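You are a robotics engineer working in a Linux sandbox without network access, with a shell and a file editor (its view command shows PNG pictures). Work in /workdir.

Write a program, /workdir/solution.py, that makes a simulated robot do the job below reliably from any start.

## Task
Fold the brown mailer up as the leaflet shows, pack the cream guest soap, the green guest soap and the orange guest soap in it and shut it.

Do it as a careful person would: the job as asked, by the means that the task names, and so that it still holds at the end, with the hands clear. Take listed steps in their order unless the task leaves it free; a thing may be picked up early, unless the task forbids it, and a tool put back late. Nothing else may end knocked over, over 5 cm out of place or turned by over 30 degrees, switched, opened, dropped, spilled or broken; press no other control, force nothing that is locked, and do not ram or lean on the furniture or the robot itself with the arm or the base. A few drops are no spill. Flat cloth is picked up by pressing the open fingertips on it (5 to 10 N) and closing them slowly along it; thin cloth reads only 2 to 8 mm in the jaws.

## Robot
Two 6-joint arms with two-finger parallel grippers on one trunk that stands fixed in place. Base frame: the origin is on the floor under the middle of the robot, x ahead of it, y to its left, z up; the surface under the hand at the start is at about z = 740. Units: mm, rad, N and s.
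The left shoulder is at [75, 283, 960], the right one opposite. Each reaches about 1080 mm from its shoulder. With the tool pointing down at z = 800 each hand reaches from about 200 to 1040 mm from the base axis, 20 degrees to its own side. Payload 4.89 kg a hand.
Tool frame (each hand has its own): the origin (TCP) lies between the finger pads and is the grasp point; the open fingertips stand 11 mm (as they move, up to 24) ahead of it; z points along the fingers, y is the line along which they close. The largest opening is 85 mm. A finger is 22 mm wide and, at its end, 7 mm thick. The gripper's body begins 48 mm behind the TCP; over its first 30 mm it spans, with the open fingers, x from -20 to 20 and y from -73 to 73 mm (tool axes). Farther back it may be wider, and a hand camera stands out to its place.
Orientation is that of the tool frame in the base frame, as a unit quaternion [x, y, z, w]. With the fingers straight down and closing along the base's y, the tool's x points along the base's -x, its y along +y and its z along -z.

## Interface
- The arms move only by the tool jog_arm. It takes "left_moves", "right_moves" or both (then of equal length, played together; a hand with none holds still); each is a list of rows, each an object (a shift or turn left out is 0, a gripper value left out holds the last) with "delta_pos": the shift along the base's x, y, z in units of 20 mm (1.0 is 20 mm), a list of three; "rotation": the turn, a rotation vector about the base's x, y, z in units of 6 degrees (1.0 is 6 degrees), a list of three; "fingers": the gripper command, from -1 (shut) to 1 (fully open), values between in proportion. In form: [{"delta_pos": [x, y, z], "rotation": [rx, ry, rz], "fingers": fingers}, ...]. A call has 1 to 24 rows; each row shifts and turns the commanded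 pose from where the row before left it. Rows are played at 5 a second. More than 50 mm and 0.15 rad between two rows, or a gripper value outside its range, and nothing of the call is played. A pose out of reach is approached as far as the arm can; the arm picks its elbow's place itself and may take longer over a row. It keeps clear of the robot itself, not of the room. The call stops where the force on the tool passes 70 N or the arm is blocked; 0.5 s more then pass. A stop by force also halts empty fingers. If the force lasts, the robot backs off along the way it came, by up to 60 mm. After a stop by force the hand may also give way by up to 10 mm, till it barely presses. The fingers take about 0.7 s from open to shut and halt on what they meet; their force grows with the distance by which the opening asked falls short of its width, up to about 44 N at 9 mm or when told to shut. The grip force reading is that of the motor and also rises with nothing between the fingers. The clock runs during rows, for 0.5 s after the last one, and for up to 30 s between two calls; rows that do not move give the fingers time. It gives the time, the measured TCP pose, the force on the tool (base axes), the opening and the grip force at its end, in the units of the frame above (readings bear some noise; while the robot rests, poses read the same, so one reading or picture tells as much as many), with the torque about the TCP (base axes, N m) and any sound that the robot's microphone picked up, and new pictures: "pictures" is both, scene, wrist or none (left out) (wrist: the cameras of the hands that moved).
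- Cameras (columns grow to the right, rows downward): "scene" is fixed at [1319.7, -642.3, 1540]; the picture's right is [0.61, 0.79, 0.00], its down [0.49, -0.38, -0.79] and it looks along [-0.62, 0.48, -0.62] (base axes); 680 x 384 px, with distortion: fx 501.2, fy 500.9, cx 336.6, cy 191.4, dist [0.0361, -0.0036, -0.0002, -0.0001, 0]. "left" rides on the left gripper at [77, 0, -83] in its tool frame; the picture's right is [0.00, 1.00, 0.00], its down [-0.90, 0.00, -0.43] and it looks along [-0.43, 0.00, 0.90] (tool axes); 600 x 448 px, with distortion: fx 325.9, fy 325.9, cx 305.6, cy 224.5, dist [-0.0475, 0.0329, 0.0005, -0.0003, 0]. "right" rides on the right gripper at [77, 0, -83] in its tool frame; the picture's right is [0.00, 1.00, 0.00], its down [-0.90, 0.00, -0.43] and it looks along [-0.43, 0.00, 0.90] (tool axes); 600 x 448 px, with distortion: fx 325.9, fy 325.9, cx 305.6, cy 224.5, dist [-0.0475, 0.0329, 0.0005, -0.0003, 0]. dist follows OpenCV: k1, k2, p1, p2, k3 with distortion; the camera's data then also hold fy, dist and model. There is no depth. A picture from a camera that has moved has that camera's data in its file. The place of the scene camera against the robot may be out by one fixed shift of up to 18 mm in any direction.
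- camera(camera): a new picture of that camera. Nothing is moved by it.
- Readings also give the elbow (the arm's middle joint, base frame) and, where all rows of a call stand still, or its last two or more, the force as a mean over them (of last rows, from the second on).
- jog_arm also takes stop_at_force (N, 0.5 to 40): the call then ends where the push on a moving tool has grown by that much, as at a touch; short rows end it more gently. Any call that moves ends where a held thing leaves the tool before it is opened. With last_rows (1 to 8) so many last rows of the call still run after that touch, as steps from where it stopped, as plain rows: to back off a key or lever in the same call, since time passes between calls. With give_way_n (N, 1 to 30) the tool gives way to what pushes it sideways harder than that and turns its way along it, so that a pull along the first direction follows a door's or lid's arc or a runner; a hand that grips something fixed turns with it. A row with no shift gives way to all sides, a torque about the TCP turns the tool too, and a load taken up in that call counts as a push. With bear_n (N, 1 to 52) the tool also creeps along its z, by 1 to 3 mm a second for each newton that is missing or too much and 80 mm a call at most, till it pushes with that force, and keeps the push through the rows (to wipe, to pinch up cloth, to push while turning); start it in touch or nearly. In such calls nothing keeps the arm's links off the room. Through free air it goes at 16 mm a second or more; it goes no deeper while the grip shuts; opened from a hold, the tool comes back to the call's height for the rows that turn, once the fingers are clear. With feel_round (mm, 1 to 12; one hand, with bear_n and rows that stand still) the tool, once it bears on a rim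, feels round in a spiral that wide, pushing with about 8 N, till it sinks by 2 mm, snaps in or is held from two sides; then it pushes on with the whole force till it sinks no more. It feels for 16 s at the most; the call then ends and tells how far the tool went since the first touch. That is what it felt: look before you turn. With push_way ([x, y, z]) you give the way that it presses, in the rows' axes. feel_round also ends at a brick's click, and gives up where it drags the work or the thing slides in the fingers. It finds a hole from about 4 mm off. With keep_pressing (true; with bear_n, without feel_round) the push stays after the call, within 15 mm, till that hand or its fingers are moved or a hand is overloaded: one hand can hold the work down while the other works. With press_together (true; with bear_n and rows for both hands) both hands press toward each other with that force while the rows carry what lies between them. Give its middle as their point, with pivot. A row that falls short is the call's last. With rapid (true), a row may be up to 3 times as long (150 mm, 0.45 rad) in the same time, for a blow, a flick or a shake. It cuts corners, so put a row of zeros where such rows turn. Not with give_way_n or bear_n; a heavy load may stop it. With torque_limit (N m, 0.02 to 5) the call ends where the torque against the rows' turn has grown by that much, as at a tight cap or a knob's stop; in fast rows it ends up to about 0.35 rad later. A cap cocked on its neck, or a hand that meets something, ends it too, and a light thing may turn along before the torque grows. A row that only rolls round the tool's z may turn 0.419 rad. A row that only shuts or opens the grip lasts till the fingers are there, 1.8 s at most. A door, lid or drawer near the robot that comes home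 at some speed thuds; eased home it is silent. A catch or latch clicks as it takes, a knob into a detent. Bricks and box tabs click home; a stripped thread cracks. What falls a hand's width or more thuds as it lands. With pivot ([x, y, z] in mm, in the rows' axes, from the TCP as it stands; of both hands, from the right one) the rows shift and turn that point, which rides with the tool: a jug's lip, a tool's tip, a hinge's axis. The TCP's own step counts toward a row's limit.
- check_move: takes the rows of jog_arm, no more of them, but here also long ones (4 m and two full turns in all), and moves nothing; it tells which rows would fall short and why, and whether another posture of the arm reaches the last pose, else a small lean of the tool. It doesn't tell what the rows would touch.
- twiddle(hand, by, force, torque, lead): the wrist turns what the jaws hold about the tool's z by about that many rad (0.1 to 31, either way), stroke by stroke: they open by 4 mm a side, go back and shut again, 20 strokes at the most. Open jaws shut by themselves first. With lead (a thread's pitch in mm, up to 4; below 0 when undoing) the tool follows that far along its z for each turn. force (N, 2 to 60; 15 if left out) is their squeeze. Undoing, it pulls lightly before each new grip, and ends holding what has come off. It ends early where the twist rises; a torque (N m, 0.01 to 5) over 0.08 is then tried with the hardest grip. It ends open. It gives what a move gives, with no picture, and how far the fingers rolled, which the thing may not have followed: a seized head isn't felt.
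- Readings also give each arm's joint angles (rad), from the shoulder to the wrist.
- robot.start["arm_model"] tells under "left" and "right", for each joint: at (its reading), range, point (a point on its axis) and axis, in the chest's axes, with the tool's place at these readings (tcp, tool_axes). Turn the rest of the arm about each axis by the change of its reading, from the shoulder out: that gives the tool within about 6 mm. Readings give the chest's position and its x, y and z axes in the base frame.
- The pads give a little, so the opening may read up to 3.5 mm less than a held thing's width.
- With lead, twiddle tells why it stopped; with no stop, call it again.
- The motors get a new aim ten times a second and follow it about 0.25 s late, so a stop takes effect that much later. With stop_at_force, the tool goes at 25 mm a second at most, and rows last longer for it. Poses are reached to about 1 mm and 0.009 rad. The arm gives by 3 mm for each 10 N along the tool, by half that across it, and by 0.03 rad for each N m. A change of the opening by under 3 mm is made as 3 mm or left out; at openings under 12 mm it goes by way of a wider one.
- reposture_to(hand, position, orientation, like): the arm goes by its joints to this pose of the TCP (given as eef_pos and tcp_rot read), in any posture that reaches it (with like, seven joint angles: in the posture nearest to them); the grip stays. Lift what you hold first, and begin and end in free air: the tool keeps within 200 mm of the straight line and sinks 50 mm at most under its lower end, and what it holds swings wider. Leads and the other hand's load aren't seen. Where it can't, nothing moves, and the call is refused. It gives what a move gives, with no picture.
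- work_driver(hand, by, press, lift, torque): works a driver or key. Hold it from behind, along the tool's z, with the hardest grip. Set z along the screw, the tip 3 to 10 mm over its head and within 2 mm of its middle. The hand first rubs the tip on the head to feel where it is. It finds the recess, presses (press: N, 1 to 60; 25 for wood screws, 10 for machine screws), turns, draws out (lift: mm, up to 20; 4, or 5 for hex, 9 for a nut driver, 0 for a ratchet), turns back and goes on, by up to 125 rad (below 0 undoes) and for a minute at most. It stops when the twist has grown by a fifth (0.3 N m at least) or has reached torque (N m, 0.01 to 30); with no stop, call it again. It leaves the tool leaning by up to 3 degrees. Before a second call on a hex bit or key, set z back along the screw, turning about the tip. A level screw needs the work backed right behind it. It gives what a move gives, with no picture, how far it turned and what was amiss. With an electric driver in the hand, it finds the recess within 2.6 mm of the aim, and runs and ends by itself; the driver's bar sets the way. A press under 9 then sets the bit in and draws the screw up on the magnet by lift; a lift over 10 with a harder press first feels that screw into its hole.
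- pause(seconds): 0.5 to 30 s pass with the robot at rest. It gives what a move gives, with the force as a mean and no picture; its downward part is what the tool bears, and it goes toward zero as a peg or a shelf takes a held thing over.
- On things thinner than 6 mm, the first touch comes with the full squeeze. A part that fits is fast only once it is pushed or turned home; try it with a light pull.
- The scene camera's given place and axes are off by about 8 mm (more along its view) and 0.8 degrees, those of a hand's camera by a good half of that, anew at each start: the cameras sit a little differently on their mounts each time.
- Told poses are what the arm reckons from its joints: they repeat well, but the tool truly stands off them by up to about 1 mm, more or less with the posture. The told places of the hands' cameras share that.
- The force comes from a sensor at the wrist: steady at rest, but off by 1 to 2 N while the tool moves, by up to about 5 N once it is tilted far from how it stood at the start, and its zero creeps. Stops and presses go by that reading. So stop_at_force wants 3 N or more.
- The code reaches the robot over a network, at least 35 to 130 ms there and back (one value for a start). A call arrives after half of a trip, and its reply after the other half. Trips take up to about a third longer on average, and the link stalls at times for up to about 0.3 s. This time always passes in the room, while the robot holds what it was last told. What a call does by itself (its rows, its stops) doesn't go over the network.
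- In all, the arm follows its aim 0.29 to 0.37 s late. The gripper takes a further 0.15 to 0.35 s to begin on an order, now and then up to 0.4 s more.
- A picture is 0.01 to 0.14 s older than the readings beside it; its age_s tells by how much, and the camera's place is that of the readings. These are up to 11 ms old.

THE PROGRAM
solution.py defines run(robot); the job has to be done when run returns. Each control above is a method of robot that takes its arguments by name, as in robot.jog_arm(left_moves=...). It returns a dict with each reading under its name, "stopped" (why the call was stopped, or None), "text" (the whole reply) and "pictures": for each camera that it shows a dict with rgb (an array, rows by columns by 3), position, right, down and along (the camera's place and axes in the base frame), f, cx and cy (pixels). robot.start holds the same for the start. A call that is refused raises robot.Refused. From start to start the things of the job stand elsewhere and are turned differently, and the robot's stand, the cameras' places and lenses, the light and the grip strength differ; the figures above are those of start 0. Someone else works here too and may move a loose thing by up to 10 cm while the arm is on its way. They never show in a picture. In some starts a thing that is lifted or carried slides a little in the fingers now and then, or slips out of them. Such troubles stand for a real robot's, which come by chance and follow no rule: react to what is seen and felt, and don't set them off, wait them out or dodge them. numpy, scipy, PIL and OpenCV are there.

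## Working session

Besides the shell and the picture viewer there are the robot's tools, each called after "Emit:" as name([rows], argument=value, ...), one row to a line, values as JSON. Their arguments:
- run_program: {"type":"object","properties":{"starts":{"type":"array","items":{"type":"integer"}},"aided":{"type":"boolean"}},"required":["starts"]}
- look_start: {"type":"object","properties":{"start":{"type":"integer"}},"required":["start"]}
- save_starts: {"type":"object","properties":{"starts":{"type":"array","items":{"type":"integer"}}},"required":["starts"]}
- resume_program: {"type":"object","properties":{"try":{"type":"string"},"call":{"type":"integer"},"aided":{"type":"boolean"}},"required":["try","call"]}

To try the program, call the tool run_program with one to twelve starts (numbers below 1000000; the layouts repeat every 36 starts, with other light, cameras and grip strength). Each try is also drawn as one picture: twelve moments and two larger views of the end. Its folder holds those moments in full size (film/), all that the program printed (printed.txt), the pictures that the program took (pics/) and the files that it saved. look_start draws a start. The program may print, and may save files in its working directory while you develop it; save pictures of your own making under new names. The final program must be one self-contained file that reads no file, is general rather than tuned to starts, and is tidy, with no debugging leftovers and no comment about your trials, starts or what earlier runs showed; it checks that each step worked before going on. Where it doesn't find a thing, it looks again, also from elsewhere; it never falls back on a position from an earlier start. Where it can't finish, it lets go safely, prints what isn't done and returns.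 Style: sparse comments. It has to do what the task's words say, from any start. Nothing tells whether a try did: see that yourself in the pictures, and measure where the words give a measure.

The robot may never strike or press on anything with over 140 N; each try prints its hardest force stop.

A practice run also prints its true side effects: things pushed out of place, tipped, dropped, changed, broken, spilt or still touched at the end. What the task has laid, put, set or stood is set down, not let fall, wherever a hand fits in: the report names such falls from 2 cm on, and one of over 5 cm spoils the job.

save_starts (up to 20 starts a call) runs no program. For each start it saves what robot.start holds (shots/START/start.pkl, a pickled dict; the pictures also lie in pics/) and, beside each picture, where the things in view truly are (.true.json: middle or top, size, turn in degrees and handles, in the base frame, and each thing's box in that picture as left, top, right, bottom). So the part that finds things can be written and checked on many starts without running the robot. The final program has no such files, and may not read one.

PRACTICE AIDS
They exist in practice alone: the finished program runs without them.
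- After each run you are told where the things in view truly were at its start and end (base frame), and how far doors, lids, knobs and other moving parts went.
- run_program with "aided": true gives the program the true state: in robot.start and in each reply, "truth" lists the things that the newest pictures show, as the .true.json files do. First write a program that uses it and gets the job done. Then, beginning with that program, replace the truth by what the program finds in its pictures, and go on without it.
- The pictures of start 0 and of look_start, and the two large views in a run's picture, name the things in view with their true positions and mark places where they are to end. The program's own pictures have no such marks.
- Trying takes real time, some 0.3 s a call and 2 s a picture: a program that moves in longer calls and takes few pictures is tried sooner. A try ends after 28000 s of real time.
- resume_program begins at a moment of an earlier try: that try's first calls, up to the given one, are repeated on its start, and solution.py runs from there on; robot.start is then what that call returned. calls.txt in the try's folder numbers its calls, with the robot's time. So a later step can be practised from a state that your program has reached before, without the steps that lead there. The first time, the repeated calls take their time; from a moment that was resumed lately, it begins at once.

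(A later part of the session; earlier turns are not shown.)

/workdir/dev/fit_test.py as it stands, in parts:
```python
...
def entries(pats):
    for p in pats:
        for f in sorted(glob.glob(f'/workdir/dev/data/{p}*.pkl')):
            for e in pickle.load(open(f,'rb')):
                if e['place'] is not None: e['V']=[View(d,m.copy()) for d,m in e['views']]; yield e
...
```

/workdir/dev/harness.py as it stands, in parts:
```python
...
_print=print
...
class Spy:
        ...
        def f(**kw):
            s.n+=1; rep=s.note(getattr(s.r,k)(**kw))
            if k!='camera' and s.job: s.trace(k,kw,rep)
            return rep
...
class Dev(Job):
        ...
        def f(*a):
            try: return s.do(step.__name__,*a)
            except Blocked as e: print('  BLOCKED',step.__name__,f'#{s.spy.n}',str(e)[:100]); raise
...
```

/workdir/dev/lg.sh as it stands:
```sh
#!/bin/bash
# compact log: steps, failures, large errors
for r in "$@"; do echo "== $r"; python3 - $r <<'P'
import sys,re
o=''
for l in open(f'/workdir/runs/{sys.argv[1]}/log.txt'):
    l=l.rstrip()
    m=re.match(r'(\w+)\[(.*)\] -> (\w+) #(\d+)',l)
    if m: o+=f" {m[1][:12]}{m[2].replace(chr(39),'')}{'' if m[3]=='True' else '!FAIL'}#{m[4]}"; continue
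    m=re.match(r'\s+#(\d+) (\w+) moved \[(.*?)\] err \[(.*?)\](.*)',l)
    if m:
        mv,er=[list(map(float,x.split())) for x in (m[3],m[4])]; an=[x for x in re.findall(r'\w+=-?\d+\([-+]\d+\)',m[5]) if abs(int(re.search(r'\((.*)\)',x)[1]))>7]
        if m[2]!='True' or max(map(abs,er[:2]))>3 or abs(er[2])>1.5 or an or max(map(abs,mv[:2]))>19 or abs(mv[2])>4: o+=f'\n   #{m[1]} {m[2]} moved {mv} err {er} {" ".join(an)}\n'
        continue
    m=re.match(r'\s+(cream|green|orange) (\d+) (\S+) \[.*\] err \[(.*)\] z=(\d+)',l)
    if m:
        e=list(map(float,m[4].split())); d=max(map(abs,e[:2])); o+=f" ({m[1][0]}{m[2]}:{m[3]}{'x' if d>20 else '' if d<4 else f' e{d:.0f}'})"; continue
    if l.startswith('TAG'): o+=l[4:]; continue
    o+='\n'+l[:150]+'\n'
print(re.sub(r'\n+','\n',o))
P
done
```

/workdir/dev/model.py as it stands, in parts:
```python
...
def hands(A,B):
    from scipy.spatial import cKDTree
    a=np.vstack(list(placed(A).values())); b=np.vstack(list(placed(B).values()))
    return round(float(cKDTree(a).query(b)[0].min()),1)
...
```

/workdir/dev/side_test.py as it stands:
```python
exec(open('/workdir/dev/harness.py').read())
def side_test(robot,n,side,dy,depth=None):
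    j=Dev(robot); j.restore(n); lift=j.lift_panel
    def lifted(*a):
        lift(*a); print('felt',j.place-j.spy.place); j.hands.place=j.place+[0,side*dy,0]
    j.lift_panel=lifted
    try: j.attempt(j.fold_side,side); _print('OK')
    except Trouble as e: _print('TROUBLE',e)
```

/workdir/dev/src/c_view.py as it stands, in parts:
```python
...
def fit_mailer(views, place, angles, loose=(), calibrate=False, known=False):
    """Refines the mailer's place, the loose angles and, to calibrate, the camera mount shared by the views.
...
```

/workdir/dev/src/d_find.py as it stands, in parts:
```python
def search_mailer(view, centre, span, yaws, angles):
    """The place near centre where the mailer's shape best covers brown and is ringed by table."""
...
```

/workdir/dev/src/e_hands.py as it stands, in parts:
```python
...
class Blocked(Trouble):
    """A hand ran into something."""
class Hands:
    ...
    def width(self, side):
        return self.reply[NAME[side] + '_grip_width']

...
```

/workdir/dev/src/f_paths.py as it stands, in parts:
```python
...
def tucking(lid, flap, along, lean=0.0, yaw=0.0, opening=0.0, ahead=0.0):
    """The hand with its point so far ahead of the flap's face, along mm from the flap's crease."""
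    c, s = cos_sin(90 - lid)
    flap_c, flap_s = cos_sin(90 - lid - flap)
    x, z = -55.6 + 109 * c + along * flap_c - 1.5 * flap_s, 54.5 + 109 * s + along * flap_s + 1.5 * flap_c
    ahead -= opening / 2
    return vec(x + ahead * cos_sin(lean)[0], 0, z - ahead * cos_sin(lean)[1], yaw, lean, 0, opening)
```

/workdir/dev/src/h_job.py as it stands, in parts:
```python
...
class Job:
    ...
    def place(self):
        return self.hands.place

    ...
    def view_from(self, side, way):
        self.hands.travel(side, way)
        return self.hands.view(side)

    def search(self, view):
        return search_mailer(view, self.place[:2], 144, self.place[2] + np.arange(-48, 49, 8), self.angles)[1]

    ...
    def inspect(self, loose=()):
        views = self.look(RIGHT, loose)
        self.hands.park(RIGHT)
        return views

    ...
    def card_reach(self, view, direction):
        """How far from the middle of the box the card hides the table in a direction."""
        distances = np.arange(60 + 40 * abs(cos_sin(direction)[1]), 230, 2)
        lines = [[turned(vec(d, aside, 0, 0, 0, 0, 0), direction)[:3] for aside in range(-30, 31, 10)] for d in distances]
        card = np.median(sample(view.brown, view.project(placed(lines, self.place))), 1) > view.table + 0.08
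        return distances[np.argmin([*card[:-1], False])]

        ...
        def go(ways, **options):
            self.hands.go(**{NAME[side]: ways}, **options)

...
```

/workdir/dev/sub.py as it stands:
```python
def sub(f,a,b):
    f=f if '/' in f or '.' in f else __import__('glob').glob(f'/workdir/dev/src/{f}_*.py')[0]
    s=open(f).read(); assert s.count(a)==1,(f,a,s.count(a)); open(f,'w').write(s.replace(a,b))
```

```bash
cd /workdir; ls runs | tail -30; cat runs/063_start42/log.txt | tail -30; tail -45 runs/063_start42/trace.txt | cut -c1-330; cat dev/tr.sh dev/l.sh
```

```text
056_start0
056_start2
056_start20
056_start5
057_start0
057_start2
057_start20
057_start5
058_start5
059_start5
060_start5
061_start37
061_start49
061_start50
061_start51
061_start58
061_start59
061_start69
061_start71
062_start50
063_start37
063_start39
063_start40
063_start42
063_start43
063_start44
063_start45
063_start50
064_start45
065_start45
   SHORT 255 left  row 20 (row 20: joint 3 at its end (1 is at the shoulder); short by 4.0 mm and 0.07 rad)
  cream 130 0.63 [428.6 138.9  41.7] err [0.9 0.4 3. ] z=755 tilt=0
  #271 True moved [ 0.1  0.5 -0.3] err [-0.1 -0.4  0.3] |  
  cream 70 0.76 [ -2.2 -52.    1.7] err [-0.1 -0.4  1. ] z=754 tilt=0
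pack['cream'] -> True #271 t=698
  #273 True moved [ 0.1  0.4 -0.3] err [-0.2 -0.3  0.2] |  
  green 70 0.04 [ -2.2 -52.    1.8] err [-385.2 -251.3  -32. ] z=755 tilt=0
  green 240 0.75 [384.9 198.1  35.8] err [0.9 0.4 2. ] z=755 tilt=0
   SHORT 276 left  row 20 (row 20: joint 3 at its end (1 is at the shoulder); short by 4.0 mm and 0.14 rad)
  green 130 0.72 [384.9 198.1  33.8] err [0.9 0.4 0. ] z=755 tilt=0
  #292 True moved [ 0.2  0.3 -0.2] err [-0.2  0.3  0.3] |  
  green 70 0.80 [-3.7 52.  -2.3] err [-0.2 -0.7 -1. ] z=754 tilt=0
pack['green'] -> True #292 t=743
  #294 True moved [ 0.2 -0.3 -0.3] err [-0.3  0.3  0.3] |  
  cream 70 0.80 [ -2.3 -52.    1.7] err [-0.3  0.3  1. ] z=754 tilt=0
  green 70 0.83 [-3.7 52.  -2.3] err [-0.3 -0.7 -1. ] z=754 tilt=0
  #296 True moved [ 0.3 -0.3 -0.3] err [-0.2  0.3  0.3] |  
  orange 70 0.03 [ -2.2 -50.    1.7] err [-341.2 -307.7  -36. ] z=755 tilt=0
  orange 240 0.69 [340.4 257.3  35.7] err [-0.1  1.4 -2. ] z=755 tilt=0
  orange 130 0.75 [340.4 257.3  37.7] err [-0.1  1.4  0. ] z=755 tilt=0
  #314 True moved [ 0.2 -0.3 -0.3] err [-0.3  0.2  0.3] |  
  orange 70 0.80 [-2.   2.   1.7] err [0.7 1.2 1. ] z=754 tilt=0
pack_between['orange'] -> True #314 t=789
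  #330 True moved [-1.7 -1.2 -0.3] err [ 1.7  0.8 -0.4] lid=-1(+0) | Rtop=93 Rinner=86 Lwing=86 
fold_wing[1] -> True #331 t=841
  #347 True moved [-2.7  0.2 -0.6] err [ 1.7  0.7 -1. ] lid=-1(+1) | Rwing=87 
fold_wing[-1] -> True #348 t=890
  #370 True moved [-57.7  -4.7  -6. ] err [24.6 -1.3 -0.4] lid=49(+34) | back=91 flap=46 
shut_lid[] -> True #371 t=955
DONE
323 jog t=825 L[-0 576 236 -60 -0 0] w60.0 F(-0 -0 -1) r[15 -94 55 90 -0 0] w31.6 F(-3 -3 36)  | Rtop=94 Router=90 Rinner=86 RfrontE=90 RbackE=90 front=90 back=90 flap=25 Ltop=81 d=[-0.7 -1.2  0.7]
324 jog t=827 l[0 576 240 -61 -0 0] w60.0 F(-0 -1 -0) R[13 -94 151 90 -0 -0] w29.3 F(-0 -0 -1)  STOP stopped in row 3 (right hand): the held thing left the tool; the commanded pose is now the | flap=25 Rtop=93 Rinner=86 Router=90 RfrontE=90 RbackE=90 front=90 back=90 Lwing=86 d=[-1.7 -1.2 -0.3]
325 jog t=828 l[-0 576 240 -61 -0 0] w60.0 F(-1 -1 -1) R[14 -95 161 90 -0 -0] w29.3 F(-0 -0 -1)  | flap=25 Rtop=93 Rinner=86 Router=90 RfrontE=90 RbackE=90 front=90 back=90 Lwing=86 d=[-1.7 -1.2 -0.3]
326 jog t=831 l[-0 576 240 -61 -0 0] w60.0 F(-1 -0 -1) R[-5 -320 326 60 -0 0] w59.7 F(-0 1 -1)  | flap=25 Rtop=93 Router=90 RbackE=90 Rinner=86 RfrontE=90 d=[-1.7 -1.2 -0.3]
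327 jog t=834 l[-0 576 240 -61 -0 0] w60.0 F(0 -1 -0) R[48 -0 248 0 16 0] w82.4 F(-0 -1 0)  | flap=25 Lwing=86 Ltop=81 front=90 Rtop=93 LfrontE=90 RfrontE=90 Linner=98 Rinner=86 d=[-1.7 -1.2 -0.3]
329 jog t=836 l[-0 576 240 -61 -0 0] w60.0 F(0 -0 -0) R[-72 -1 306 0 0 0] w82.4 F(0 0 -0)  | flap=25 Lwing=86 Ltop=81 Rtop=93 back=90 LbackE=90 RbackE=90 Linner=98 Rinner=86 d=[-1.7 -1.2 -0.3]
331 jog t=841 l[-7 576 240 -60 -0 0] w60.0 F(0 -0 -0) R[-2 -321 338 60 -0 0] w59.2 F(-1 -0 -0)  | flap=25 Rtop=93 Router=90 RbackE=90 Rinner=86 RfrontE=90 d=[-1.7 -0.8  0.4]
fold_wing[-1]
332 jog t=842 L[-8 576 240 -60 -0 0] w60.0 F(0 0 -0) r[-1 -321 330 60 -0 0] w59.2 F(-0 -0 -1)  | flap=25 Rtop=93 Router=90 RbackE=90 Rinner=86 RfrontE=90 d=[-1.7 -0.8  0.4]
333 jog t=846 L[18 123 118 -90 0 20] w45.5 F(-1 0 -0) r[-1 -321 330 60 -0 0] w59.2 F(-1 -0 -1)  | Lwing=86 Ltop=81 Louter=90 LfrontE=90 Linner=98 LbackE=90 flap=25 front=90 back=90 Rtop=93 d=[-1.7 -0.8  0.4]
334 jog t=847 L[8 102 63 -90 -0 20] w45.5 F(-0 0 -0) r[-1 -321 330 60 -0 0] w59.2 F(-0 0 -1)  | Ltop=81 Louter=90 Linner=98 Lwing=86 LfrontE=90 LbackE=90 front=90 back=90 flap=25 Rtop=93 d=[-1.7 -0.8  0.4]
335 jog t=850 L[9 101 53 -90 0 21] w48.7 F(-5 0 33) r[-2 -321 330 60 -0 0] w59.2 F(-0 -0 -0)  | Ltop=81 Louter=90 Linner=98 LfrontE=90 LbackE=90 Lwing=86 front=90 back=90 flap=25 Rtop=93 d=[-1.7 -0.8  0.4]
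336 jog t=854 l[9 101 52 -90 0 21] w48.7 F(-4 1 33) R[-81 -164 116 130 0 -32] w0.0 F(0 -1 0)  | Ltop=81 Louter=90 Linner=98 LfrontE=90 LbackE=90 Lwing=86 front=90 Rtop=93 back=90 d=[-1.7 -0.8  0.4]
337 jog t=858 l[9 103 52 -90 0 21] w49.3 F(-5 4 32) R[-33 -64 92 150 26 -14] w0.0 F(1 -3 0)  | Ltop=81 Rwing=148 Louter=90 Linner=98 LfrontE=91 LbackE=91 Lwing=86 Rtop=93 Rinner=86 RbackE=90 d=[-3.7  0.2 -0.6]
338 pau t=866 l[9 103 52 -90 0 21] w49.3 F(-5 4 32) r[-33 -64 92 150 26 -14] w0.0 F(0 -2 0)  | Ltop=81 Rwing=148 Louter=90 Linner=98 LfrontE=91 LbackE=91 Lwing=86 Rtop=93 Rinner=86 RbackE=90 d=[-2.7  0.2 -0.6]
339 jog t=868 l[9 102 52 -90 0 21] w49.3 F(-5 4 33) R[-19 -155 152 150 15 -25] w0.0 F(0 -1 -0)  | Ltop=81 Louter=90 Linner=98 LfrontE=91 LbackE=91 Lwing=86 Rwing=87 front=90 back=90 Rtop=93 d=[-2.7  0.2 -0.6]
340 jog t=873 l[9 102 52 -90 0 21] w49.3 F(-5 3 33) R[-2 -321 325 60 0 0] w59.7 F(-1 -0 -1)  | Ltop=81 Louter=90 Linner=98 LfrontE=91 LbackE=91 Lwing=86 front=90 back=90 flap=25 Rtop=93 d=[-2.7  0.2 -0.6]
341 jog t=875 L[8 121 126 -90 -0 20] w45.5 F(-2 -0 -1) r[-1 -321 330 60 0 0] w59.7 F(0 -0 -1)  STOP stopped in row 3 (left hand): the held thing left the tool; the commanded pose is now the  | Lwing=86 Ltop=81 Louter=90 Linner=98 LfrontE=90 LbackE=90 flap=25 front=90 back=90 Rwing=87 d=[-2.7  0.2 -0.6]
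342 jog t=876 L[8 133 159 -90 0 20] w45.5 F(-0 -0 -1) r[-1 -321 330 60 0 0] w59.7 F(-1 -0 -1)  | Lwing=86 Ltop=81 flap=25 Louter=90 Linner=98 LfrontE=90 LbackE=90 front=90 back=90 Rwing=87 d=[-2.7  0.2 -0.6]
343 jog t=880 L[-8 575 237 -60 0 0] w58.3 F(0 -1 -1) r[-1 -321 330 60 0 0] w59.7 F(-0 -0 -0)  | Rwing=87 flap=25 Rtop=93 Router=90 RfrontE=90 Rinner=86 RbackE=90 d=[-2.7  0.2 -0.6]
344 jog t=883 l[-8 575 240 -60 0 0] w58.3 F(0 -1 -1) R[48 -0 248 0 16 -0] w82.9 F(0 0 0)  | flap=25 Lwing=86 Rwing=87 Ltop=81 front=90 Rtop=93 LfrontE=90 RfrontE=90 Linner=98 Rinner=86 d=[-2.7  0.2 -0.6]
346 jog t=885 l[-8 575 240 -60 0 0] w58.3 F(0 -1 -0) R[-73 -1 306 -0 -0 0] w82.9 F(-0 -0 -1)  | flap=25 Rwing=87 Lwing=86 Rtop=93 Ltop=81 back=90 RbackE=90 LbackE=90 Linner=98 Rinner=86 d=[-2.7  0.2 -0.6]
348 jog t=890 l[-23 574 240 -58 0 0] w58.3 F(-0 -1 -0) R[9 -320 338 62 -0 -0] w59.2 F(-1 0 -0)  | Rwing=87 flap=25 Rtop=93 Router=90 RfrontE=90 Rinner=86 RbackE=90 d=[-1.7 -0.7  1. ]
shut_lid[]
349 jog t=894 L[17 123 118 -90 0 20] w47.3 F(-1 0 0) r[9 -320 330 62 -0 -0] w59.2 F(-1 -0 -0)  | Lwing=86 Ltop=81 Louter=90 LfrontE=90 Linner=98 LbackE=90 flap=25 front=90 back=90 Rwing=87 d=[-1.7 -0.7  1. ]
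350 jog t=895 L[8 102 63 -90 0 20] w47.3 F(-0 0 -0) r[9 -320 330 62 -0 -0] w59.2 F(-1 -0 -0)  | Ltop=81 Louter=90 Linner=98 Lwing=86 LfrontE=90 LbackE=90 front=90 back=90 flap=25 Rwing=87 d=[-1.7 -0.7  1. ]
351 jog t=898 L[8 102 53 -90 0 21] w48.4 F(-5 0 35) r[8 -320 330 62 -0 -0] w59.2 F(-1 -0 -0)  | Ltop=81 Louter=90 Linner=98 LfrontE=90 LbackE=90 Lwing=86 front=90 back=90 flap=25 Rtop=93 d=[-1.7 -0.7  1. ]
352 jog t=902 l[9 102 53 -90 0 21] w48.4 F(-5 1 35) R[-44 -1 229 0 0 0] w0.0 F(-0 -0 -0)  | Ltop=81 Louter=90 Linner=98 LfrontE=90 flap=25 LbackE=90 Lwing=86 front=90 back=90 Rwing=87 d=[-1.7 -0.7  1. ]
353 jog t=904 l[9 102 53 -90 0 21] w48.4 F(-5 0 35) R[3 -0 169 0 -0 -0] w0.0 F(1 1 3)  | Ltop=81 flap=78 Louter=90 Linner=98 LfrontE=90 Lwing=86 LbackE=90 lid=6 front=90 Rwing=87 back=90 d=[-1.7 -0.7  1. ]
354 jog t=907 l[9 102 53 -90 0 21] w48.4 F(-4 1 35) R[-1 -1 166 90 -0 -0] w0.0 F(1 -0 3)  | Ltop=81 flap=84 Louter=90 Linner=98 LfrontE=90 Lwing=86 LbackE=90 lid=5 Rwing=87 front=90 back=90 d=[-1.7 -0.7  1. ]
355 jog t=910 l[9 102 52 -90 0 21] w48.4 F(-4 1 35) R[-29 -1 162 90 0 -0] w56.8 F(0 1 3)  | Ltop=81 flap=81 Louter=90 Linner=98 LfrontE=90 LbackE=90 Lwing=86 lid=-5 Rwing=87 front=90 back=88 d=[-1.7 -0.7  1. ]
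356 jog t=915 l[6 102 52 -90 2 21] w45.2 F(-0 1 5) R[26 -3 76 90 11 -1] w62.9 F(3 -1 4)  STOP stopped in row 22 (left hand): the held thing left the tool; the commanded pose is now the | flap=53 Ltop=81 Lwing=88 Louter=90 Linner=98 LfrontE=90 lid=55 LbackE=90 front=90 Rwing=88 Rtop=92 d=[-17.7  -1.7  -8. ]
357 jog t=917 L[6 101 50 -90 2 21] w49.3 F(-12 2 35) r[26 -3 77 90 11 -1] w62.9 F(4 -1 4)  | flap=53 Ltop=81 Lwing=88 Louter=90 Linner=98 LfrontE=90 LbackE=90 lid=54 front=90 Rwing=88 Rtop=92 d=[-17.7  -1.7  -8. ]
358 jog t=919 l[7 103 52 -91 2 21] w45.2 F(-0 1 6) R[31 -4 68 89 7 -1] w62.1 F(5 -3 4)  STOP stopped in row 3 (left hand): the held thing left the tool; the commanded pose is now the  | flap=43 Ltop=82 Lwing=88 Louter=90 Linner=98 LfrontE=90 front=90 LbackE=90 lid=62 Rwing=88 Rtop=92 d=[-21.7  -0.7 -11. ]
359 jog t=920 L[3 102 49 -90 1 21] w50.5 F(-15 4 33) r[31 -3 69 89 7 -1] w62.1 F(5 -4 4)  | flap=43 Ltop=82 Lwing=89 Louter=90 Linner=98 LfrontE=90 LbackE=90 front=90 lid=61 Rwing=88 Rtop=92 d=[-21.7  -0.7 -11. ]
360 jog t=922 l[8 102 37 -90 -0 20] w45.5 F(0 2 1) R[23 -0 60 90 6 -0] w60.9 F(2 -2 3)  | flap=33 LfrontE=90 Ltop=82 Lwing=89 Louter=90 Linner=98 front=90 lid=65 LbackE=90 Rwing=88 RfrontE=90 d=[-42.7  -2.7  -8. ]
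361 jog t=924 l[7 102 37 -90 -0 20] w44.7 F(-1 2 1) R[36 0 65 90 3 0] w58.0 F(1 -1 2)  STOP stopped in row 4 (right hand): the held thing left the tool; the commanded pose is now the | flap=47 LfrontE=90 Ltop=82 Lwing=88 Louter=90 Linner=97 front=90 LbackE=90 lid=70 Rwing=88 RfrontE=90 d=[-45.7  -4.7  -7. ]
362 jog t=927 l[7 102 37 -90 -0 20] w44.7 F(-1 0 0) R[52 0 50 90 0 -0] w54.5 F(1 -1 1)  | flap=55 LfrontE=90 Ltop=82 Lwing=88 Louter=90 Linner=97 front=90 LbackE=90 lid=81 RfrontE=90 Rwing=88 d=[-56.7  -4.7  -6. ]
363 pau t=937 l[7 102 37 -90 -0 20] w44.7 F(-1 0 -0) r[52 0 50 90 0 -0] w54.5 F(0 -0 1)  | flap=55 LfrontE=90 Ltop=82 Lwing=88 Louter=90 Linner=97 front=90 LbackE=90 lid=81 RfrontE=90 Rwing=88 d=[-57.7  -4.7  -6. ]
364 jog t=938 l[7 102 37 -90 -0 20] w44.7 F(-1 -0 -0) R[51 -0 150 90 0 -0] w54.5 F(-1 0 -1)  | LfrontE=90 Ltop=82 Lwing=88 Louter=90 Linner=97 flap=46 LbackE=90 front=90 lid=49 back=91 Rwing=88 d=[-57.7  -4.7  -6. ]
365 jog t=940 L[7 133 157 -90 -0 20] w44.7 F(-1 -1 -1) r[52 0 150 90 0 -0] w54.5 F(-1 0 -2)  | flap=46 Lwing=88 Ltop=82 lid=49 front=90 LfrontE=90 Louter=90 Linner=97 Rwing=88 LbackE=90 Rtop=92 d=[-57.7  -4.7  -6. ]
366 jog t=944 L[-23 574 238 -58 -0 0] w60.0 F(-0 -1 -1) r[52 -0 150 90 0 -0] w54.5 F(-1 0 -2)  | flap=46 lid=49 front=90 Lwing=88 Ltop=82 Rwing=88 LfrontE=90 Linner=97 Rtop=92 Louter=90 RfrontE=90 d=[-57.7  -4.7  -6. ]
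367 jog t=948 l[-22 574 240 -58 -0 0] w60.0 F(-0 -1 -0) R[47 0 246 0 16 0] w82.4 F(0 -0 0)  | flap=46 lid=49 Lwing=88 Rwing=88 front=90 Ltop=82 LfrontE=90 Rtop=92 Linner=97 Louter=90 RfrontE=90 d=[-57.7  -4.7  -6. ]
369 jog t=951 l[-23 574 240 -58 -0 0] w60.0 F(-0 -0 -1) R[-73 -0 306 0 -0 0] w82.4 F(0 -0 -0)  | flap=46 lid=49 Lwing=88 Rwing=88 Ltop=82 Rtop=92 back=91 front=90 Linner=97 Louter=90 Rinner=88 d=[-57.7  -4.7  -6. ]
371 jog t=955 l[-54 579 240 -52 -0 -0] w60.0 F(-0 -1 -0) R[76 -312 338 68 0 0] w59.2 F(-1 1 -1)  | Rwing=88 Rtop=92 flap=46 RfrontE=90 Router=90 Rinner=88 RbackE=90 lid=49 front=90 d=[-24.6   1.3   0.4]
#!/bin/bash
awk -v a=$2 -v b=$3 '$1+0>=a && $1+0<=b' /workdir/runs/$1/trace.txt | sed -E -e 's/ jog//' -e 's/STOP stopped in (row [0-9]+) \([a-z ]+\): the held thing left the tool[^|]*/LEFT-TOOL \1 /' -e "s/ (${4:-zzz})[A-Za-z]*=[-0-9]+//g" | cut -c1-${5:-230}
#!/bin/bash
/workdir/dev/lg.sh "$@" | sed -E 's/ (survey|bring_blank|raise_back_w|raise_front_|square_back_|make_room|fold_ears-?1|fold_wing-?1)#[0-9]+//g; s/ \([cgo](70|240|130):[-0-9.]+x?\)//g' | grep -v '^ *$'
```

```bash
cd /workdir; for r in 061_start37 061_start49 061_start51 061_start58 061_start59 061_start69 061_start71 063_start37 063_start39 063_start40 063_start43 063_start44 063_start45; do echo == $r; awk '/^shut_lid/{f=1} f' runs/$r/trace.txt | sed -n 5,11p | sed -E 's/ (L|R)(top|outer|inner|frontE|backE|wing)=[-0-9]+//g; s/ front=[0-9]+//; s/l\[[^]]*\] w[0-9.]+ //' | cut -c1-200; done
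```

```text
== 061_start37
== 061_start49
360 jog t=899 F(-4 0 39) R[-45 -1 230 -0 0 0] w0.0 F(-0 0 0)  | flap=28 back=90 d=[-1.1 -0.5 -0.7]
361 jog t=901 F(-4 0 39) R[3 -1 170 -0 -0 0] w0.0 F(0 -1 3)  | flap=77 lid=6 back=90 d=[-1.1 -0.5 -0.7]
362 jog t=904 F(-4 0 38) R[-2 -1 165 90 -0 -0] w0.0 F(1 -0 3)  | flap=81 lid=7 back=90 d=[-1.1 -0.5 -0.7]
363 jog t=907 F(-3 0 38) R[-30 -0 161 90 -0 -0] w55.1 F(1 -0 4)  | flap=81 lid=6 back=91 d=[-1.1 -0.5 -0.7]
364 jog t=912 F(-3 0 38) R[23 -0 64 90 7 -0] w57.1 F(1 -1 6)  | lid=74 flap=107 back=91 d=[-1.1 -0.5 -0.7]
365 jog t=914 F(-1 1 5) R[35 -0 66 90 4 -0] w54.5 F(-1 1 1)  STOP stopped in row 4 (right hand): the held thing left the tool; the commanded pose is now the | flap=100 lid=77 d=[-1.1 -0.5 -0.7]
366 jog t=916 L[10 101 52 -90 -0 21] w48.7 F(-5 0 39) r[35 -0 67 90 3 -0] w54.5 F(-0 -0 0)  | flap=100 lid=77 d=[-1.1 -0.5 -0.7]
== 061_start51
357 jog t=890 F(-6 -1 37) R[-47 0 229 -0 -0 -0] w0.0 F(-0 -0 1)  | flap=30 back=90 d=[-1.4  1.8  0. ]
358 jog t=893 F(-6 -1 37) R[1 1 170 -0 -0 -0] w0.0 F(-1 0 3)  | flap=76 lid=6 back=90 d=[-1.4  1.8  0. ]
359 jog t=896 F(-6 -1 36) R[-1 0 166 90 -0 0] w0.0 F(-0 -1 3)  | flap=80 lid=7 back=91 d=[-1.4  1.8  0. ]
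360 jog t=898 F(-6 -1 36) R[-29 1 162 90 -0 -0] w55.1 F(1 -0 4)  | flap=79 lid=7 back=91 d=[-1.4  1.8  0. ]
361 jog t=904 F(-6 -0 36) R[24 1 64 90 6 -0] w57.2 F(3 -1 8)  | lid=75 flap=100 back=91 d=[-0.4  1.8  0. ]
362 jog t=906 F(-3 1 5) R[35 1 66 90 4 0] w54.4 F(-1 0 1)  STOP stopped in row 4 (right hand): the held thing left the tool; the commanded pose is now the | flap=99 lid=78 d=[-0.4  1.8  0. ]
363 jog t=908 L[10 102 53 -90 -0 21] w51.1 F(-6 1 41) r[34 1 66 90 4 0] w54.4 F(-1 -0 0)  | flap=99 lid=78 d=[-0.4  1.8  0. ]
== 061_start58
369 jog t=908 F(-5 0 36) R[-43 -0 229 -0 0 -0] w0.0 F(-1 -0 1)  | flap=30 back=90 d=[ 0.3 -1.3  0.1]
370 jog t=910 F(-5 0 36) R[2 0 169 -0 -0 -0] w0.0 F(0 -1 4)  | flap=79 lid=6 back=90 d=[ 0.3 -1.3  0.1]
371 jog t=914 F(-5 1 36) R[-0 0 166 90 -0 -0] w0.0 F(0 -1 4)  | flap=82 lid=7 back=91 d=[ 0.3 -1.3  0.1]
372 jog t=916 F(-5 1 36) R[-30 -0 162 90 -0 -0] w54.5 F(1 -0 3)  | flap=83 lid=6 back=91 d=[ 0.3 -1.3  0.1]
373 jog t=922 F(-4 1 36) R[24 0 65 90 6 -0] w56.8 F(2 -0 8)  | lid=74 flap=108 back=91 d=[ 0.3 -1.3  0.1]
374 jog t=924 F(-3 2 4) R[37 0 66 90 3 0] w54.0 F(-1 1 2)  STOP stopped in row 4 (right hand): the held thing left the tool; the commanded pose is now the | flap=99 lid=78 d=[ 0.3 -1.3  0.1]
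375 jog t=926 L[10 102 52 -90 -0 21] w48.0 F(-5 2 39) r[36 -0 66 90 3 0] w54.0 F(-0 -0 2)  | flap=99 lid=78 d=[ 0.3 -1.3  0.1]
== 061_start59
360 jog t=916 F(-4 0 36) R[-48 1 230 0 0 0] w0.0 F(-0 -0 0)  | flap=26 back=90 d=[ 0.5  0.6 -0.3]
361 jog t=919 F(-4 -0 36) R[1 0 170 0 0 -0] w0.0 F(1 2 4)  | flap=78 lid=5 back=90 d=[ 0.5  0.6 -0.3]
362 jog t=922 F(-5 0 35) R[0 0 165 90 -0 -0] w0.0 F(0 0 3)  | flap=81 lid=7 back=91 d=[ 0.5  0.6 -0.3]
363 jog t=924 F(-4 0 35) R[-28 0 161 90 -1 0] w54.7 F(1 -1 3)  | flap=82 lid=6 back=91 d=[ 0.5  0.6 -0.3]
364 jog t=930 F(-4 0 34) R[25 0 64 90 6 -0] w57.2 F(3 -0 7)  | lid=75 flap=104 back=91 d=[ 0.5  0.6 -0.3]
365 jog t=932 F(-0 1 4) R[36 0 66 90 4 -0] w54.4 F(0 0 1)  STOP stopped in row 4 (right hand): the held thing left the tool; the commanded pose is now the | flap=99 lid=78 d=[ 0.5  0.6 -0.3]
366 jog t=934 L[9 101 53 -90 0 21] w48.1 F(-5 0 38) r[35 0 66 90 3 -0] w54.4 F(0 0 0)  | flap=99 lid=78 d=[ 0.5  0.6 -0.3]
== 061_start69
371 jog t=919 F(-3 1 33) R[-47 0 230 0 0 -0] w0.0 F(-0 -0 -1)  | flap=29 back=90 d=[ 0.1  0.1 -0. ]
372 jog t=922 F(-3 0 33) R[2 1 170 0 -0 0] w0.0 F(-0 -1 3)  | flap=77 lid=6 back=90 d=[ 0.1  0.1 -0. ]
373 jog t=925 F(-2 0 33) R[-0 0 165 90 -0 0] w0.0 F(1 -1 3)  | flap=82 lid=7 back=90 d=[ 0.1  0.1 -0. ]
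374 jog t=927 F(-2 0 33) R[-28 -0 161 90 -0 -0] w54.8 F(1 0 3)  | flap=82 lid=6 back=91 d=[ 0.1  0.1 -0. ]
375 jog t=933 F(-3 1 33) R[25 0 64 90 6 -0] w56.0 F(5 2 7)  | lid=76 flap=100 back=90 d=[ 0.1  0.1 -0. ]
376 jog t=934 F(-2 1 4) R[37 0 66 90 3 0] w54.5 F(-1 -0 2)  STOP stopped in row 4 (right hand): the held thing left the tool; the commanded pose is now the | flap=99 lid=78 d=[ 0.1 -0.9 -0. ]
377 jog t=936 L[10 102 52 -90 -1 21] w47.2 F(-2 1 34) r[37 0 66 90 3 0] w54.5 F(-0 -0 0)  | flap=99 lid=78 d=[ 0.1 -0.9 -0. ]
== 061_start71
386 jog t=950 F(-4 0 38) R[-46 -1 230 -0 0 0] w0.0 F(1 0 0)  | flap=27 back=90 d=[ 0.2  1.3 -0.4]
387 jog t=953 F(-4 0 38) R[2 -1 169 -0 -0 0] w0.0 F(1 2 3)  | flap=78 lid=6 back=90 d=[ 0.2  1.3 -0.4]
388 jog t=956 F(-4 -0 38) R[-1 -0 166 90 -0 0] w0.0 F(1 0 2)  | flap=80 lid=7 back=90 d=[ 0.2  1.3 -0.4]
389 jog t=958 F(-4 -0 38) R[-29 -0 162 90 -0 0] w55.7 F(1 0 2)  | flap=80 lid=6 back=91 d=[ 0.2  1.3 -0.4]
390 jog t=964 F(-4 1 38) R[24 -1 65 90 6 -0] w58.0 F(4 1 6)  | lid=73 flap=106 back=91 d=[ 0.2  1.3 -0.4]
391 jog t=966 F(-2 1 5) R[36 -1 67 90 3 -0] w54.3 F(1 1 -1)  STOP stopped in row 4 (right hand): the held thing left the tool; the commanded pose is now the | flap=100 lid=77 d=[ 0.2  1.3 -0.4]
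392 jog t=967 L[10 102 53 -90 -0 21] w50.0 F(-4 2 43) r[35 -1 68 90 3 -0] w54.3 F(0 0 -1)  | flap=100 lid=77 d=[ 0.2  1.3 -0.4]
== 063_start37
376 jog t=940 F(-3 0 38) R[-45 -0 230 0 0 0] w0.0 F(-0 -0 0)  | flap=31 back=90 d=[-0.6 -0.9 -0.2]
377 jog t=943 F(-3 0 38) R[2 -1 169 0 -0 -0] w0.0 F(1 0 4)  | flap=78 lid=6 back=90 d=[-0.6 -0.9 -0.2]
378 jog t=946 F(-2 0 38) R[-1 -1 165 90 -0 -0] w0.0 F(0 0 3)  | flap=82 lid=7 back=90 d=[-0.6 -0.9 -0.2]
379 jog t=948 F(-2 0 38) R[-29 -1 162 90 -0 -0] w54.7 F(2 -0 3)  | flap=82 lid=5 back=91 d=[-0.6 -0.9 -0.2]
380 jog t=954 F(-2 1 37) R[24 0 65 90 7 -0] w56.0 F(5 1 8)  | lid=75 flap=103 back=91 d=[-0.6 -0.9 -0.2]
381 jog t=955 F(-0 2 6) R[37 -1 66 90 3 -0] w54.5 F(-0 0 0)  STOP stopped in row 4 (right hand): the held thing left the tool; the commanded pose is now the | flap=99 lid=77 d=[-0.6 -0.9 -0.2]
382 jog t=957 L[9 102 52 -90 0 21] w48.0 F(-5 3 43) r[36 -0 66 90 3 -0] w54.5 F(-0 -0 -0)  | flap=99 lid=77 d=[-0.6 -0.9 -0.2]
== 063_start39
402 jog t=994 F(-5 0 39) R[-45 -0 230 -0 -0 -0] w0.0 F(-1 -0 0)  | flap=28 back=90 d=[-1.7  0.1 -0.4]
403 jog t=996 F(-4 0 38) R[2 -0 170 -0 -0 -0] w0.0 F(-0 1 4)  | flap=77 lid=6 back=90 d=[-1.7  0.1 -0.4]
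404 jog t=999 F(-4 1 38) R[-0 -0 165 90 -0 -0] w0.0 F(0 -1 3)  | flap=80 lid=7 back=91 d=[-1.7  0.1 -0.4]
405 jog t=1002 F(-4 0 38) R[-29 -1 161 90 -0 -0] w55.5 F(1 -0 3)  | flap=80 lid=6 back=91 d=[-1.7  0.1 -0.4]
406 jog t=1008 F(-4 1 38) R[24 -0 65 90 6 -0] w57.4 F(2 0 7)  | lid=74 flap=101 back=91 d=[-1.7  0.1 -0.4]
407 jog t=1009 F(-1 1 5) R[34 -0 66 90 4 0] w54.0 F(-0 -1 0)  STOP stopped in row 4 (right hand): the held thing left the tool; the commanded pose is now the | flap=99 lid=77 d=[-1.7  0.1 -0.4]
408 jog t=1012 L[9 101 52 -90 0 21] w48.6 F(-4 3 41) r[34 0 66 90 4 -0] w54.0 F(-0 -0 -0)  | flap=99 lid=77 d=[-1.7  0.1 -0.4]
== 063_start40
379 jog t=942 F(-1 1 34) R[-48 1 230 0 -0 0] w0.0 F(0 1 1)  | flap=30 back=90 d=[-0.   0.8 -0.2]
380 jog t=944 F(-0 1 34) R[0 0 172 0 -0 0] w0.0 F(1 0 4)  | flap=76 lid=5 back=90 d=[-0.   0.8 -0.2]
381 jog t=948 F(-0 1 34) R[-2 -0 166 90 -0 0] w0.0 F(1 -0 3)  | flap=82 lid=6 back=90 d=[-0.   0.8 -0.2]
382 jog t=950 F(0 1 34) R[-30 1 162 90 -1 -0] w54.7 F(1 2 4)  | flap=81 lid=6 back=91 d=[-0.   0.8 -0.2]
383 jog t=956 F(0 1 33) R[24 0 66 90 6 -0] w56.0 F(4 1 8)  | lid=75 flap=102 back=90 d=[-0.   0.8 -0.2]
384 jog t=958 F(0 1 5) R[35 0 67 90 4 0] w53.6 F(-0 2 3)  STOP stopped in row 4 (right hand): the held thing left the tool; the commanded pose is now the | flap=100 lid=77 d=[-0.   0.8 -0.2]
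385 jog t=960 L[10 102 53 -90 -0 21] w46.8 F(-1 5 37) r[34 1 67 90 4 0] w53.6 F(-0 1 2)  | flap=99 lid=77 d=[-0.   0.8 -0.2]
== 063_start43
355 jog t=874 F(-3 -1 37) R[-46 -1 229 -0 0 0] w0.0 F(-0 0 0)  | flap=28 back=90 d=[-1.   1.6 -0.6]
356 jog t=876 F(-4 -1 38) R[2 -1 170 -0 -0 0] w0.0 F(1 -1 3)  | flap=77 lid=6 back=90 d=[-1.   1.6 -0.6]
357 jog t=879 F(-3 -1 37) R[-1 -0 164 90 -0 -0] w0.0 F(1 -0 2)  | flap=81 lid=7 back=91 d=[-1.   1.6 -0.6]
358 jog t=882 F(-3 -1 37) R[-29 -0 161 90 -0 0] w55.0 F(1 0 3)  | flap=80 lid=7 back=91 d=[-1.   1.6 -0.6]
359 jog t=888 F(-3 -1 36) R[24 -0 64 90 6 -0] w57.0 F(2 1 6)  | lid=76 flap=100 back=91 d=[-1.   1.6 -0.6]
360 jog t=889 F(1 -0 5) R[35 0 65 90 4 0] w54.7 F(-0 -0 2)  STOP stopped in row 3 (right hand): the held thing left the tool; the commanded pose is now the | flap=99 lid=78 d=[-1.   1.6 -0.6]
361 jog t=891 L[10 101 53 -90 -0 21] w51.2 F(-3 -1 42) r[34 0 65 90 4 0] w54.7 F(-0 0 2)  | flap=99 lid=78 d=[-1.   1.6 -0.6]
== 063_start44
365 jog t=903 F(-7 0 37) R[-45 -0 229 -0 -0 0] w0.0 F(0 0 0)  | flap=29 back=90 d=[ 1.7  2.3 -0.4]
366 jog t=905 F(-7 0 37) R[2 -0 170 -0 -0 -0] w0.0 F(1 -0 3)  | flap=78 lid=6 back=90 d=[ 1.7  2.3 -0.4]
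367 jog t=908 F(-6 1 37) R[-0 -0 165 90 -0 -0] w0.0 F(1 -0 3)  | flap=82 lid=6 back=90 d=[ 1.7  2.3 -0.4]
368 jog t=911 F(-6 1 37) R[-29 -0 161 90 -0 -0] w55.5 F(2 -0 4)  | flap=83 lid=5 back=91 d=[ 1.7  2.3 -0.4]
369 jog t=917 F(-6 1 37) R[25 0 65 90 6 -0] w56.0 F(4 0 8)  | lid=74 flap=107 back=91 d=[ 1.7  2.3 -0.4]
370 jog t=918 F(-2 2 4) R[35 -0 66 90 4 -0] w54.0 F(0 -0 2)  STOP stopped in row 4 (right hand): the held thing left the tool; the commanded pose is now the | flap=99 lid=78 d=[ 1.7  2.3 -0.4]
371 jog t=921 L[9 102 52 -90 0 21] w49.6 F(-8 7 39) r[35 -1 66 90 4 -0] w53.6 F(1 -0 1)  | flap=99 lid=78 d=[ 1.7  2.3 -0.4]
== 063_start45
375 jog t=930 F(-6 1 43) R[-50 1 230 -0 -0 -0] w0.0 F(-0 -1 0)  | flap=31 back=89 d=[ 1.1  3.3 -0.9]
376 jog t=933 F(-6 1 43) R[-1 1 171 -0 -0 -0] w0.0 F(1 -1 4)  | flap=76 lid=5 back=90 d=[ 1.1  3.3 -0.9]
377 jog t=936 F(-6 1 43) R[-1 0 165 90 -0 -0] w0.0 F(0 0 3)  | flap=81 lid=7 back=91 d=[ 2.1  3.3 -0.9]
378 jog t=938 F(-6 1 43) R[-29 1 161 90 -0 -0] w55.7 F(2 -1 3)  | flap=80 lid=6 back=91 d=[ 2.1  3.3 -0.9]
379 jog t=945 F(-6 2 42) R[24 1 64 90 7 0] w55.9 F(3 -3 8)  | lid=74 flap=108 back=91 d=[ 2.1  3.3 -0.9]
380 jog t=947 F(-4 2 6) R[39 1 67 90 3 0] w54.0 F(-1 0 0)  STOP stopped in row 5 (right hand): the held thing left the tool; the commanded pose is now the | flap=100 lid=77 d=[ 2.1  3.3 -0.9]
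381 jog t=948 L[10 102 54 -90 0 21] w48.5 F(-6 7 44) r[38 1 67 90 3 0] w54.0 F(-1 -1 1)  | flap=100 lid=77 d=[ 2.1  2.3 -0.9]
```

```bash
cd /workdir; ls runs/063_start42 runs/063_start42/film; tail -12 runs/063_start42/calls.txt | cut -c1-200
```

```text
runs/063_start42:
calls.txt
film
film.png
log.txt
pics
printed.txt
solution.py
trace.txt

runs/063_start42/film:
00_0s.png
01_40s.png
02_68s.png
03_110s.png
04_167s.png
05_215s.png
06_312s.png
07_390s.png
08_552s.png
09_765s.png
10_850s.png
11_955s.png
360 922.5 s jog_arm
361 923.8 s jog_arm
362 926.6 s jog_arm
363 937.1 s pause
364 938.5 s jog_arm
365 940.1 s jog_arm
366 943.9 s jog_arm
367 948.4 s jog_arm
368 948.5 s camera
369 950.7 s jog_arm
370 950.8 s camera
371 954.7 s jog_arm
```

```bash
cd /workdir; cat dev/fit_test.py | head -40; cat dev/py; for r in 057_start5 058_start5 059_start5 060_start5 061_start49 061_start51 061_start58 061_start59 061_start69 061_start71 063_start37 063_start39 063_start40 063_start42 063_start43 063_start44 063_start45; do echo $r $(head -1 runs/$r/log.txt) $(grep -c shut_lid runs/$r/log.txt); done
```

```text
exec(open('/workdir/dev/harness.py').read())
def entries(pats):
    for p in pats:
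        for f in sorted(glob.glob(f'/workdir/dev/data/{p}*.pkl')):
            for e in pickle.load(open(f,'rb')):
                if e['place'] is not None: e['V']=[View(d,m.copy()) for d,m in e['views']]; yield e
if __name__=='__main__':
  for e in entries(sys.argv[1:]):
    V=e['V']; T=e['angles']
    p,a,pts=fit_mailer(V,e['place0'],e['angles0'],e['loose'],e['cal'])
    print(e['step'][:22],len(pts),p-e['place'],*[f'{short(k)}={T.get(k,0):.0f}({a.get(k,0)-T.get(k,0):+.0f})' for k in e['loose']])
    if a.get('back',0)>75:
        o=[]
        for n in [f'{s} {w} ear' for s in('left','right') for w in('front','back')]+['flap','left wing','right wing']:
            b,sc=edge_angle(V,p,a,n,np.arange(-30,130,3)); o.append(f'{short(n)} {T.get(n,0):.0f}:{b} ({sc.max()/np.median(sc):.1f})')
        print('     ',*o)
#!/bin/bash
cd /workdir; f=$1; python3 -c "import sys; sys.path.insert(0,'dev'); sys.argv=sys.argv[1:]; __name__='__main__'; exec(open('$f').read())" "$@"
057_start5 TAG 1798403853_6223_289 1
058_start5 TAG 1798404953_6634_1 1
059_start5 TAG 1798405659_6690_110 1
060_start5 TAG 1798405795_6745_972 1
061_start49 TAG 1798405952_6831_37 1
061_start51 TAG 1798405975_6847_499 1
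061_start58 TAG 1798405976_6859_985 1
061_start59 TAG 1798405951_6818_967 1
061_start69 TAG 1798405976_6863_683 1
061_start71 TAG 1798405973_6839_469 1
063_start37 TAG 1798407437_7631_86 1
063_start39 TAG 1798407436_7615_107 1
063_start40 TAG 1798407408_7593_704 1
063_start42 TAG 1798407437_7625_680 1
063_start43 TAG 1798407408_7579_63 1
063_start44 TAG 1798407408_7587_575 1
063_start45 TAG 1798407409_7599_735 1
```

View /workdir/runs/063_start42/film/11_955s.png

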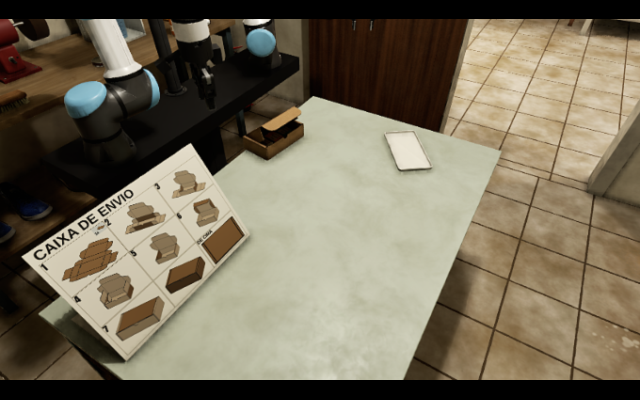

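```bash
cd /workdir; cat > dev/lid_test.py <<'EOF'
exec(open('/workdir/dev/fit_test.py').read().split("if __name__")[0])
tags=[open(f).readline().split()[1] for f in sorted(glob.glob('/workdir/runs/0[56]*/log.txt')) if 'shut_lid' in open(f).read()]
for tag in tags:
  for e in entries([tag]):
    if not e['step'].startswith('shut_lid'): continue
    V=e['V']; T=e['angles']; out=[]
    t0=time.time()
    for lid,flap in ((90,89),(0, 28), (10, 50), (30, 50), (50, 46), (55, 65), (75, 95)):
        A={**e['angles0'],'lid':lid,'flap':flap}
        s=search_mailer(V[0], e['place0'][:2], 144, e['place0'][2] + np.arange(-48, 49, 8), A)[1]
        fits=[fit_mailer(V,st,A,['lid','flap'] if lid<90 else ['lid']) for st in (e['place0'],s)]
        p,a,pts=max(fits,key=lambda f:len(f[2]))
        out.append(f"{len(pts)}[{a['lid']:.0f},{a['flap']:.0f},{np.linalg.norm((p-e['place'])[:2]):.0f}]")
    _print(tag[-8:],f"T {T['lid']:.0f},{T['flap']:.0f}",*out,f'{time.time()-t0:.0f}s')
EOF
dev/py dev/lid_test.py
```

```text
6203_107 T 92,88 270[88,89,1] 154[22,-45,1] 132[8,22,0] 114[50,-34,6] 192[69,89,7] 221[69,81,14] 269[88,113,1] 3s
6215_537 T 91,88 279[86,89,1] 142[23,-49,1] 119[47,50,2] 225[62,99,1] 191[65,46,2] 190[65,65,2] 277[85,116,1] 3s
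6207_620 T 91,88 301[88,89,2] 174[19,-40,2] 193[7,107,1] 135[50,-34,7] 207[68,80,14] 220[80,76,7] 301[88,96,2] 3s
6223_289 T 52,46 118[138,89,1] 87[45,96,16] 125[33,102,40] 247[55,45,1] 248[55,45,1] 248[55,45,1] 192[55,48,1] 3s
3_6634_1 T 91,88 290[88,89,1] 167[26,-52,1] 143[11,35,1] 163[47,-34,1] 181[68,46,1] 249[69,97,1] 321[88,78,1] 3s
6690_110 T 91,88 285[88,89,1] 159[25,-51,1] 136[11,24,1] 159[47,-34,1] 180[69,46,1] 315[88,79,1] 315[88,79,1] 4s
6690_110 T 91,88 282[88,89,1] 155[28,-56,1] 141[11,25,1] 160[47,-34,1] 184[69,46,1] 180[70,65,1] 313[88,78,1] 3s
6745_972 T 52,46 116[87,89,1] 112[48,98,16] 129[33,102,40] 251[54,46,1] 251[54,46,1] 251[54,46,1] 197[54,51,1] 4s
6745_972 T 92,88 286[88,89,1] 159[27,-56,1] 140[11,25,1] 165[47,-34,1] 196[68,95,1] 185[69,65,1] 318[88,79,1] 3s
_6831_37 T 91,88 283[88,89,1] 188[25,-50,1] 159[11,20,1] 170[48,-34,2] 194[68,46,0] 248[69,97,2] 315[88,79,2] 4s
6847_499 T 91,88 276[88,89,3] 146[20,-41,3] 121[8,45,3] 172[64,96,3] 188[66,95,3] 191[67,95,3] 274[88,98,3] 4s
6859_985 T 91,88 242[78,89,1] 176[24,-49,1] 167[10,32,1] 166[47,-34,1] 183[67,46,1] 318[87,79,1] 287[87,114,1] 4s
6818_967 T 92,88 275[89,89,1] 157[22,-42,1] 176[11,108,1] 196[65,99,1] 215[70,81,12] 281[89,79,1] 307[89,79,1] 4s
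6863_683 T 92,88 300[88,89,1] 162[28,-55,1] 156[12,22,2] 162[48,-34,1] 192[69,46,1] 199[69,65,1] 300[88,113,1] 4s
6839_469 T 91,88 278[88,89,2] 170[5,12,2] 107[13,34,2] 201[62,99,2] 174[69,46,2] 173[69,65,2] 310[88,79,2] 4s
_7631_86 T 91,88 290[88,89,1] 165[1,22,1] 148[47,-34,1] 175[67,50,2] 186[69,46,2] 322[88,78,1] 290[88,114,1] 4s
7615_107 T 91,88 267[88,89,2] 143[21,-42,2] 163[10,109,2] 171[56,101,2] 171[67,95,1] 199[70,80,12] 299[88,79,2] 4s
7593_704 T 91,88 293[87,89,0] 147[27,-56,0] 106[29,51,1] 172[47,-34,1] 196[67,-32,1] 250[68,97,1] 295[87,115,0] 4s
7625_680 T 49,46 86[82,89,55] 75[-6,28,59] 127[42,102,25] 192[51,49,5] 228[51,48,5] 230[51,48,5] 226[51,48,5] 4s
_7579_63 T 91,88 283[88,89,2] 151[27,-56,2] 135[11,28,2] 154[47,-34,2] 172[68,46,2] 240[69,97,2] 314[88,78,2] 4s
7587_575 T 91,88 272[86,89,2] 140[3,9,2] 165[65,49,2] 148[46,-34,2] 177[69,45,2] 178[69,65,2] 272[86,117,2] 3s
7599_735 T 91,88 285[88,89,3] 173[25,-50,3] 144[10,26,3] 163[47,-34,3] 180[66,46,3] 242[67,98,3] 319[88,79,3] 3s
```

```bash
cd /workdir; cat dev/sub.py; python3 - <<'EOF'
import sys; sys.path.insert(0,'dev')
from sub import sub
sub('h','''        hands.go(right=[tucking(8, 82, 40, yaw=90)])
        hands.go(right=[tucking(8, 82, 39, 0, 90, opening) for opening in (8, 16, 24, 32, 40, 48, 55)], settle=1)
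''','''        hands.go(right=[tucking(8, 80, 40, 9, 90)])
        hands.go(right=[tucking(8, 80, 39, 9, 90, opening) for opening in (8, 16, 24, 32, 40, 48, 55)], settle=1)

    def tuck_flap(self, lid):
        """Brings the lid down. Jaws that are forced apart have lost the flap and would wedge the box."""
        for way in TUCK:
            if way[0] > lid + 6:
                self.hands.go(right=[tucking(*way, 90, 55)], step=6)
                if self.hands.width(RIGHT) > 60:
                    raise Blocked('the flap has slipped from under the finger')
''')
sub('h','''            hands.go(right=[tucking(*way, 90, 55) for way in TUCK if way[0] > lid + 6], step=6)
''','''            self.tuck_flap(lid)
''')
sub('h','''        views = self.inspect(['lid'])
        if abs(self.angles['lid'] - 89) < 8 and self.card_reach(views[0], 0) < 85:
            return True
        fits = [fit_mailer(views, self.place, {**self.angles, 'lid': lid, 'flap': flap}, ['lid', 'flap'])
                for lid, flap in ((0, 28), (10, 50), (30, 50), (50, 46), (55, 65), (75, 95))]
        self.hands.place, self.angles, _ = max(fits, key=lambda fit: len(fit[2]))
        return False
''','''        views = self.inspect()
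        guesses = [{**self.angles, 'lid': lid, 'flap': flap}
                   for lid, flap in ((0, 28), (10, 50), (30, 50), (50, 46), (55, 65), (75, 95), (90, 85))]
        fits = [fit_mailer(views, start, guess, ['lid', 'flap'])
                for guess in guesses for start in (self.place, self.search(views[0], guess))]
        self.hands.place, self.angles, _ = max(fits, key=lambda fit: len(fit[2]))
        return self.angles['lid'] > 82 and self.card_reach(views[0], 0) < 85
''')
sub('h','''    def search(self, view):
        return search_mailer(view, self.place[:2], 144, self.place[2] + np.arange(-48, 49, 8), self.angles)[1]
''','''    def search(self, view, angles):
        return search_mailer(view, self.place[:2], 144, self.place[2] + np.arange(-48, 49, 8), angles)[1]
''')
sub('h','''for start in (self.place, self.search(views[0])))[0]''','''
                     for start in (self.place, self.search(views[0], self.angles)))[0]''')
sub('h','''self.search(self.view_from(side, (-140, aside, 400, 0, 0, 0, 85)))''','''self.search(self.view_from(side, (-140, aside, 400, 0, 0, 0, 85)), self.angles)''')
sub('f','''TUCK = [(18, 86, 37, 0),''','''TUCK = [(18, 86, 37, 4),''')
EOF
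grep -n "start = best" -A2 dev/src/h_job.py; cat solution.py
```

```text
def sub(f,a,b):
    f=f if '/' in f or '.' in f else __import__('glob').glob(f'/workdir/dev/src/{f}_*.py')[0]
    s=open(f).read(); assert s.count(a)==1,(f,a,s.count(a)); open(f,'w').write(s.replace(a,b))
31:        start = best(fit_mailer(views, start, self.angles) 
32-                     for start in (self.place, self.search(views[0], self.angles)))[0]
33-        guesses = [self.angles] + [{**self.angles, name: self.angles.get(name, 0) + change}
exec(open('/workdir/dev/side_test.py').read())
def run(robot): side_test(robot,140,RIGHT,-3)
```

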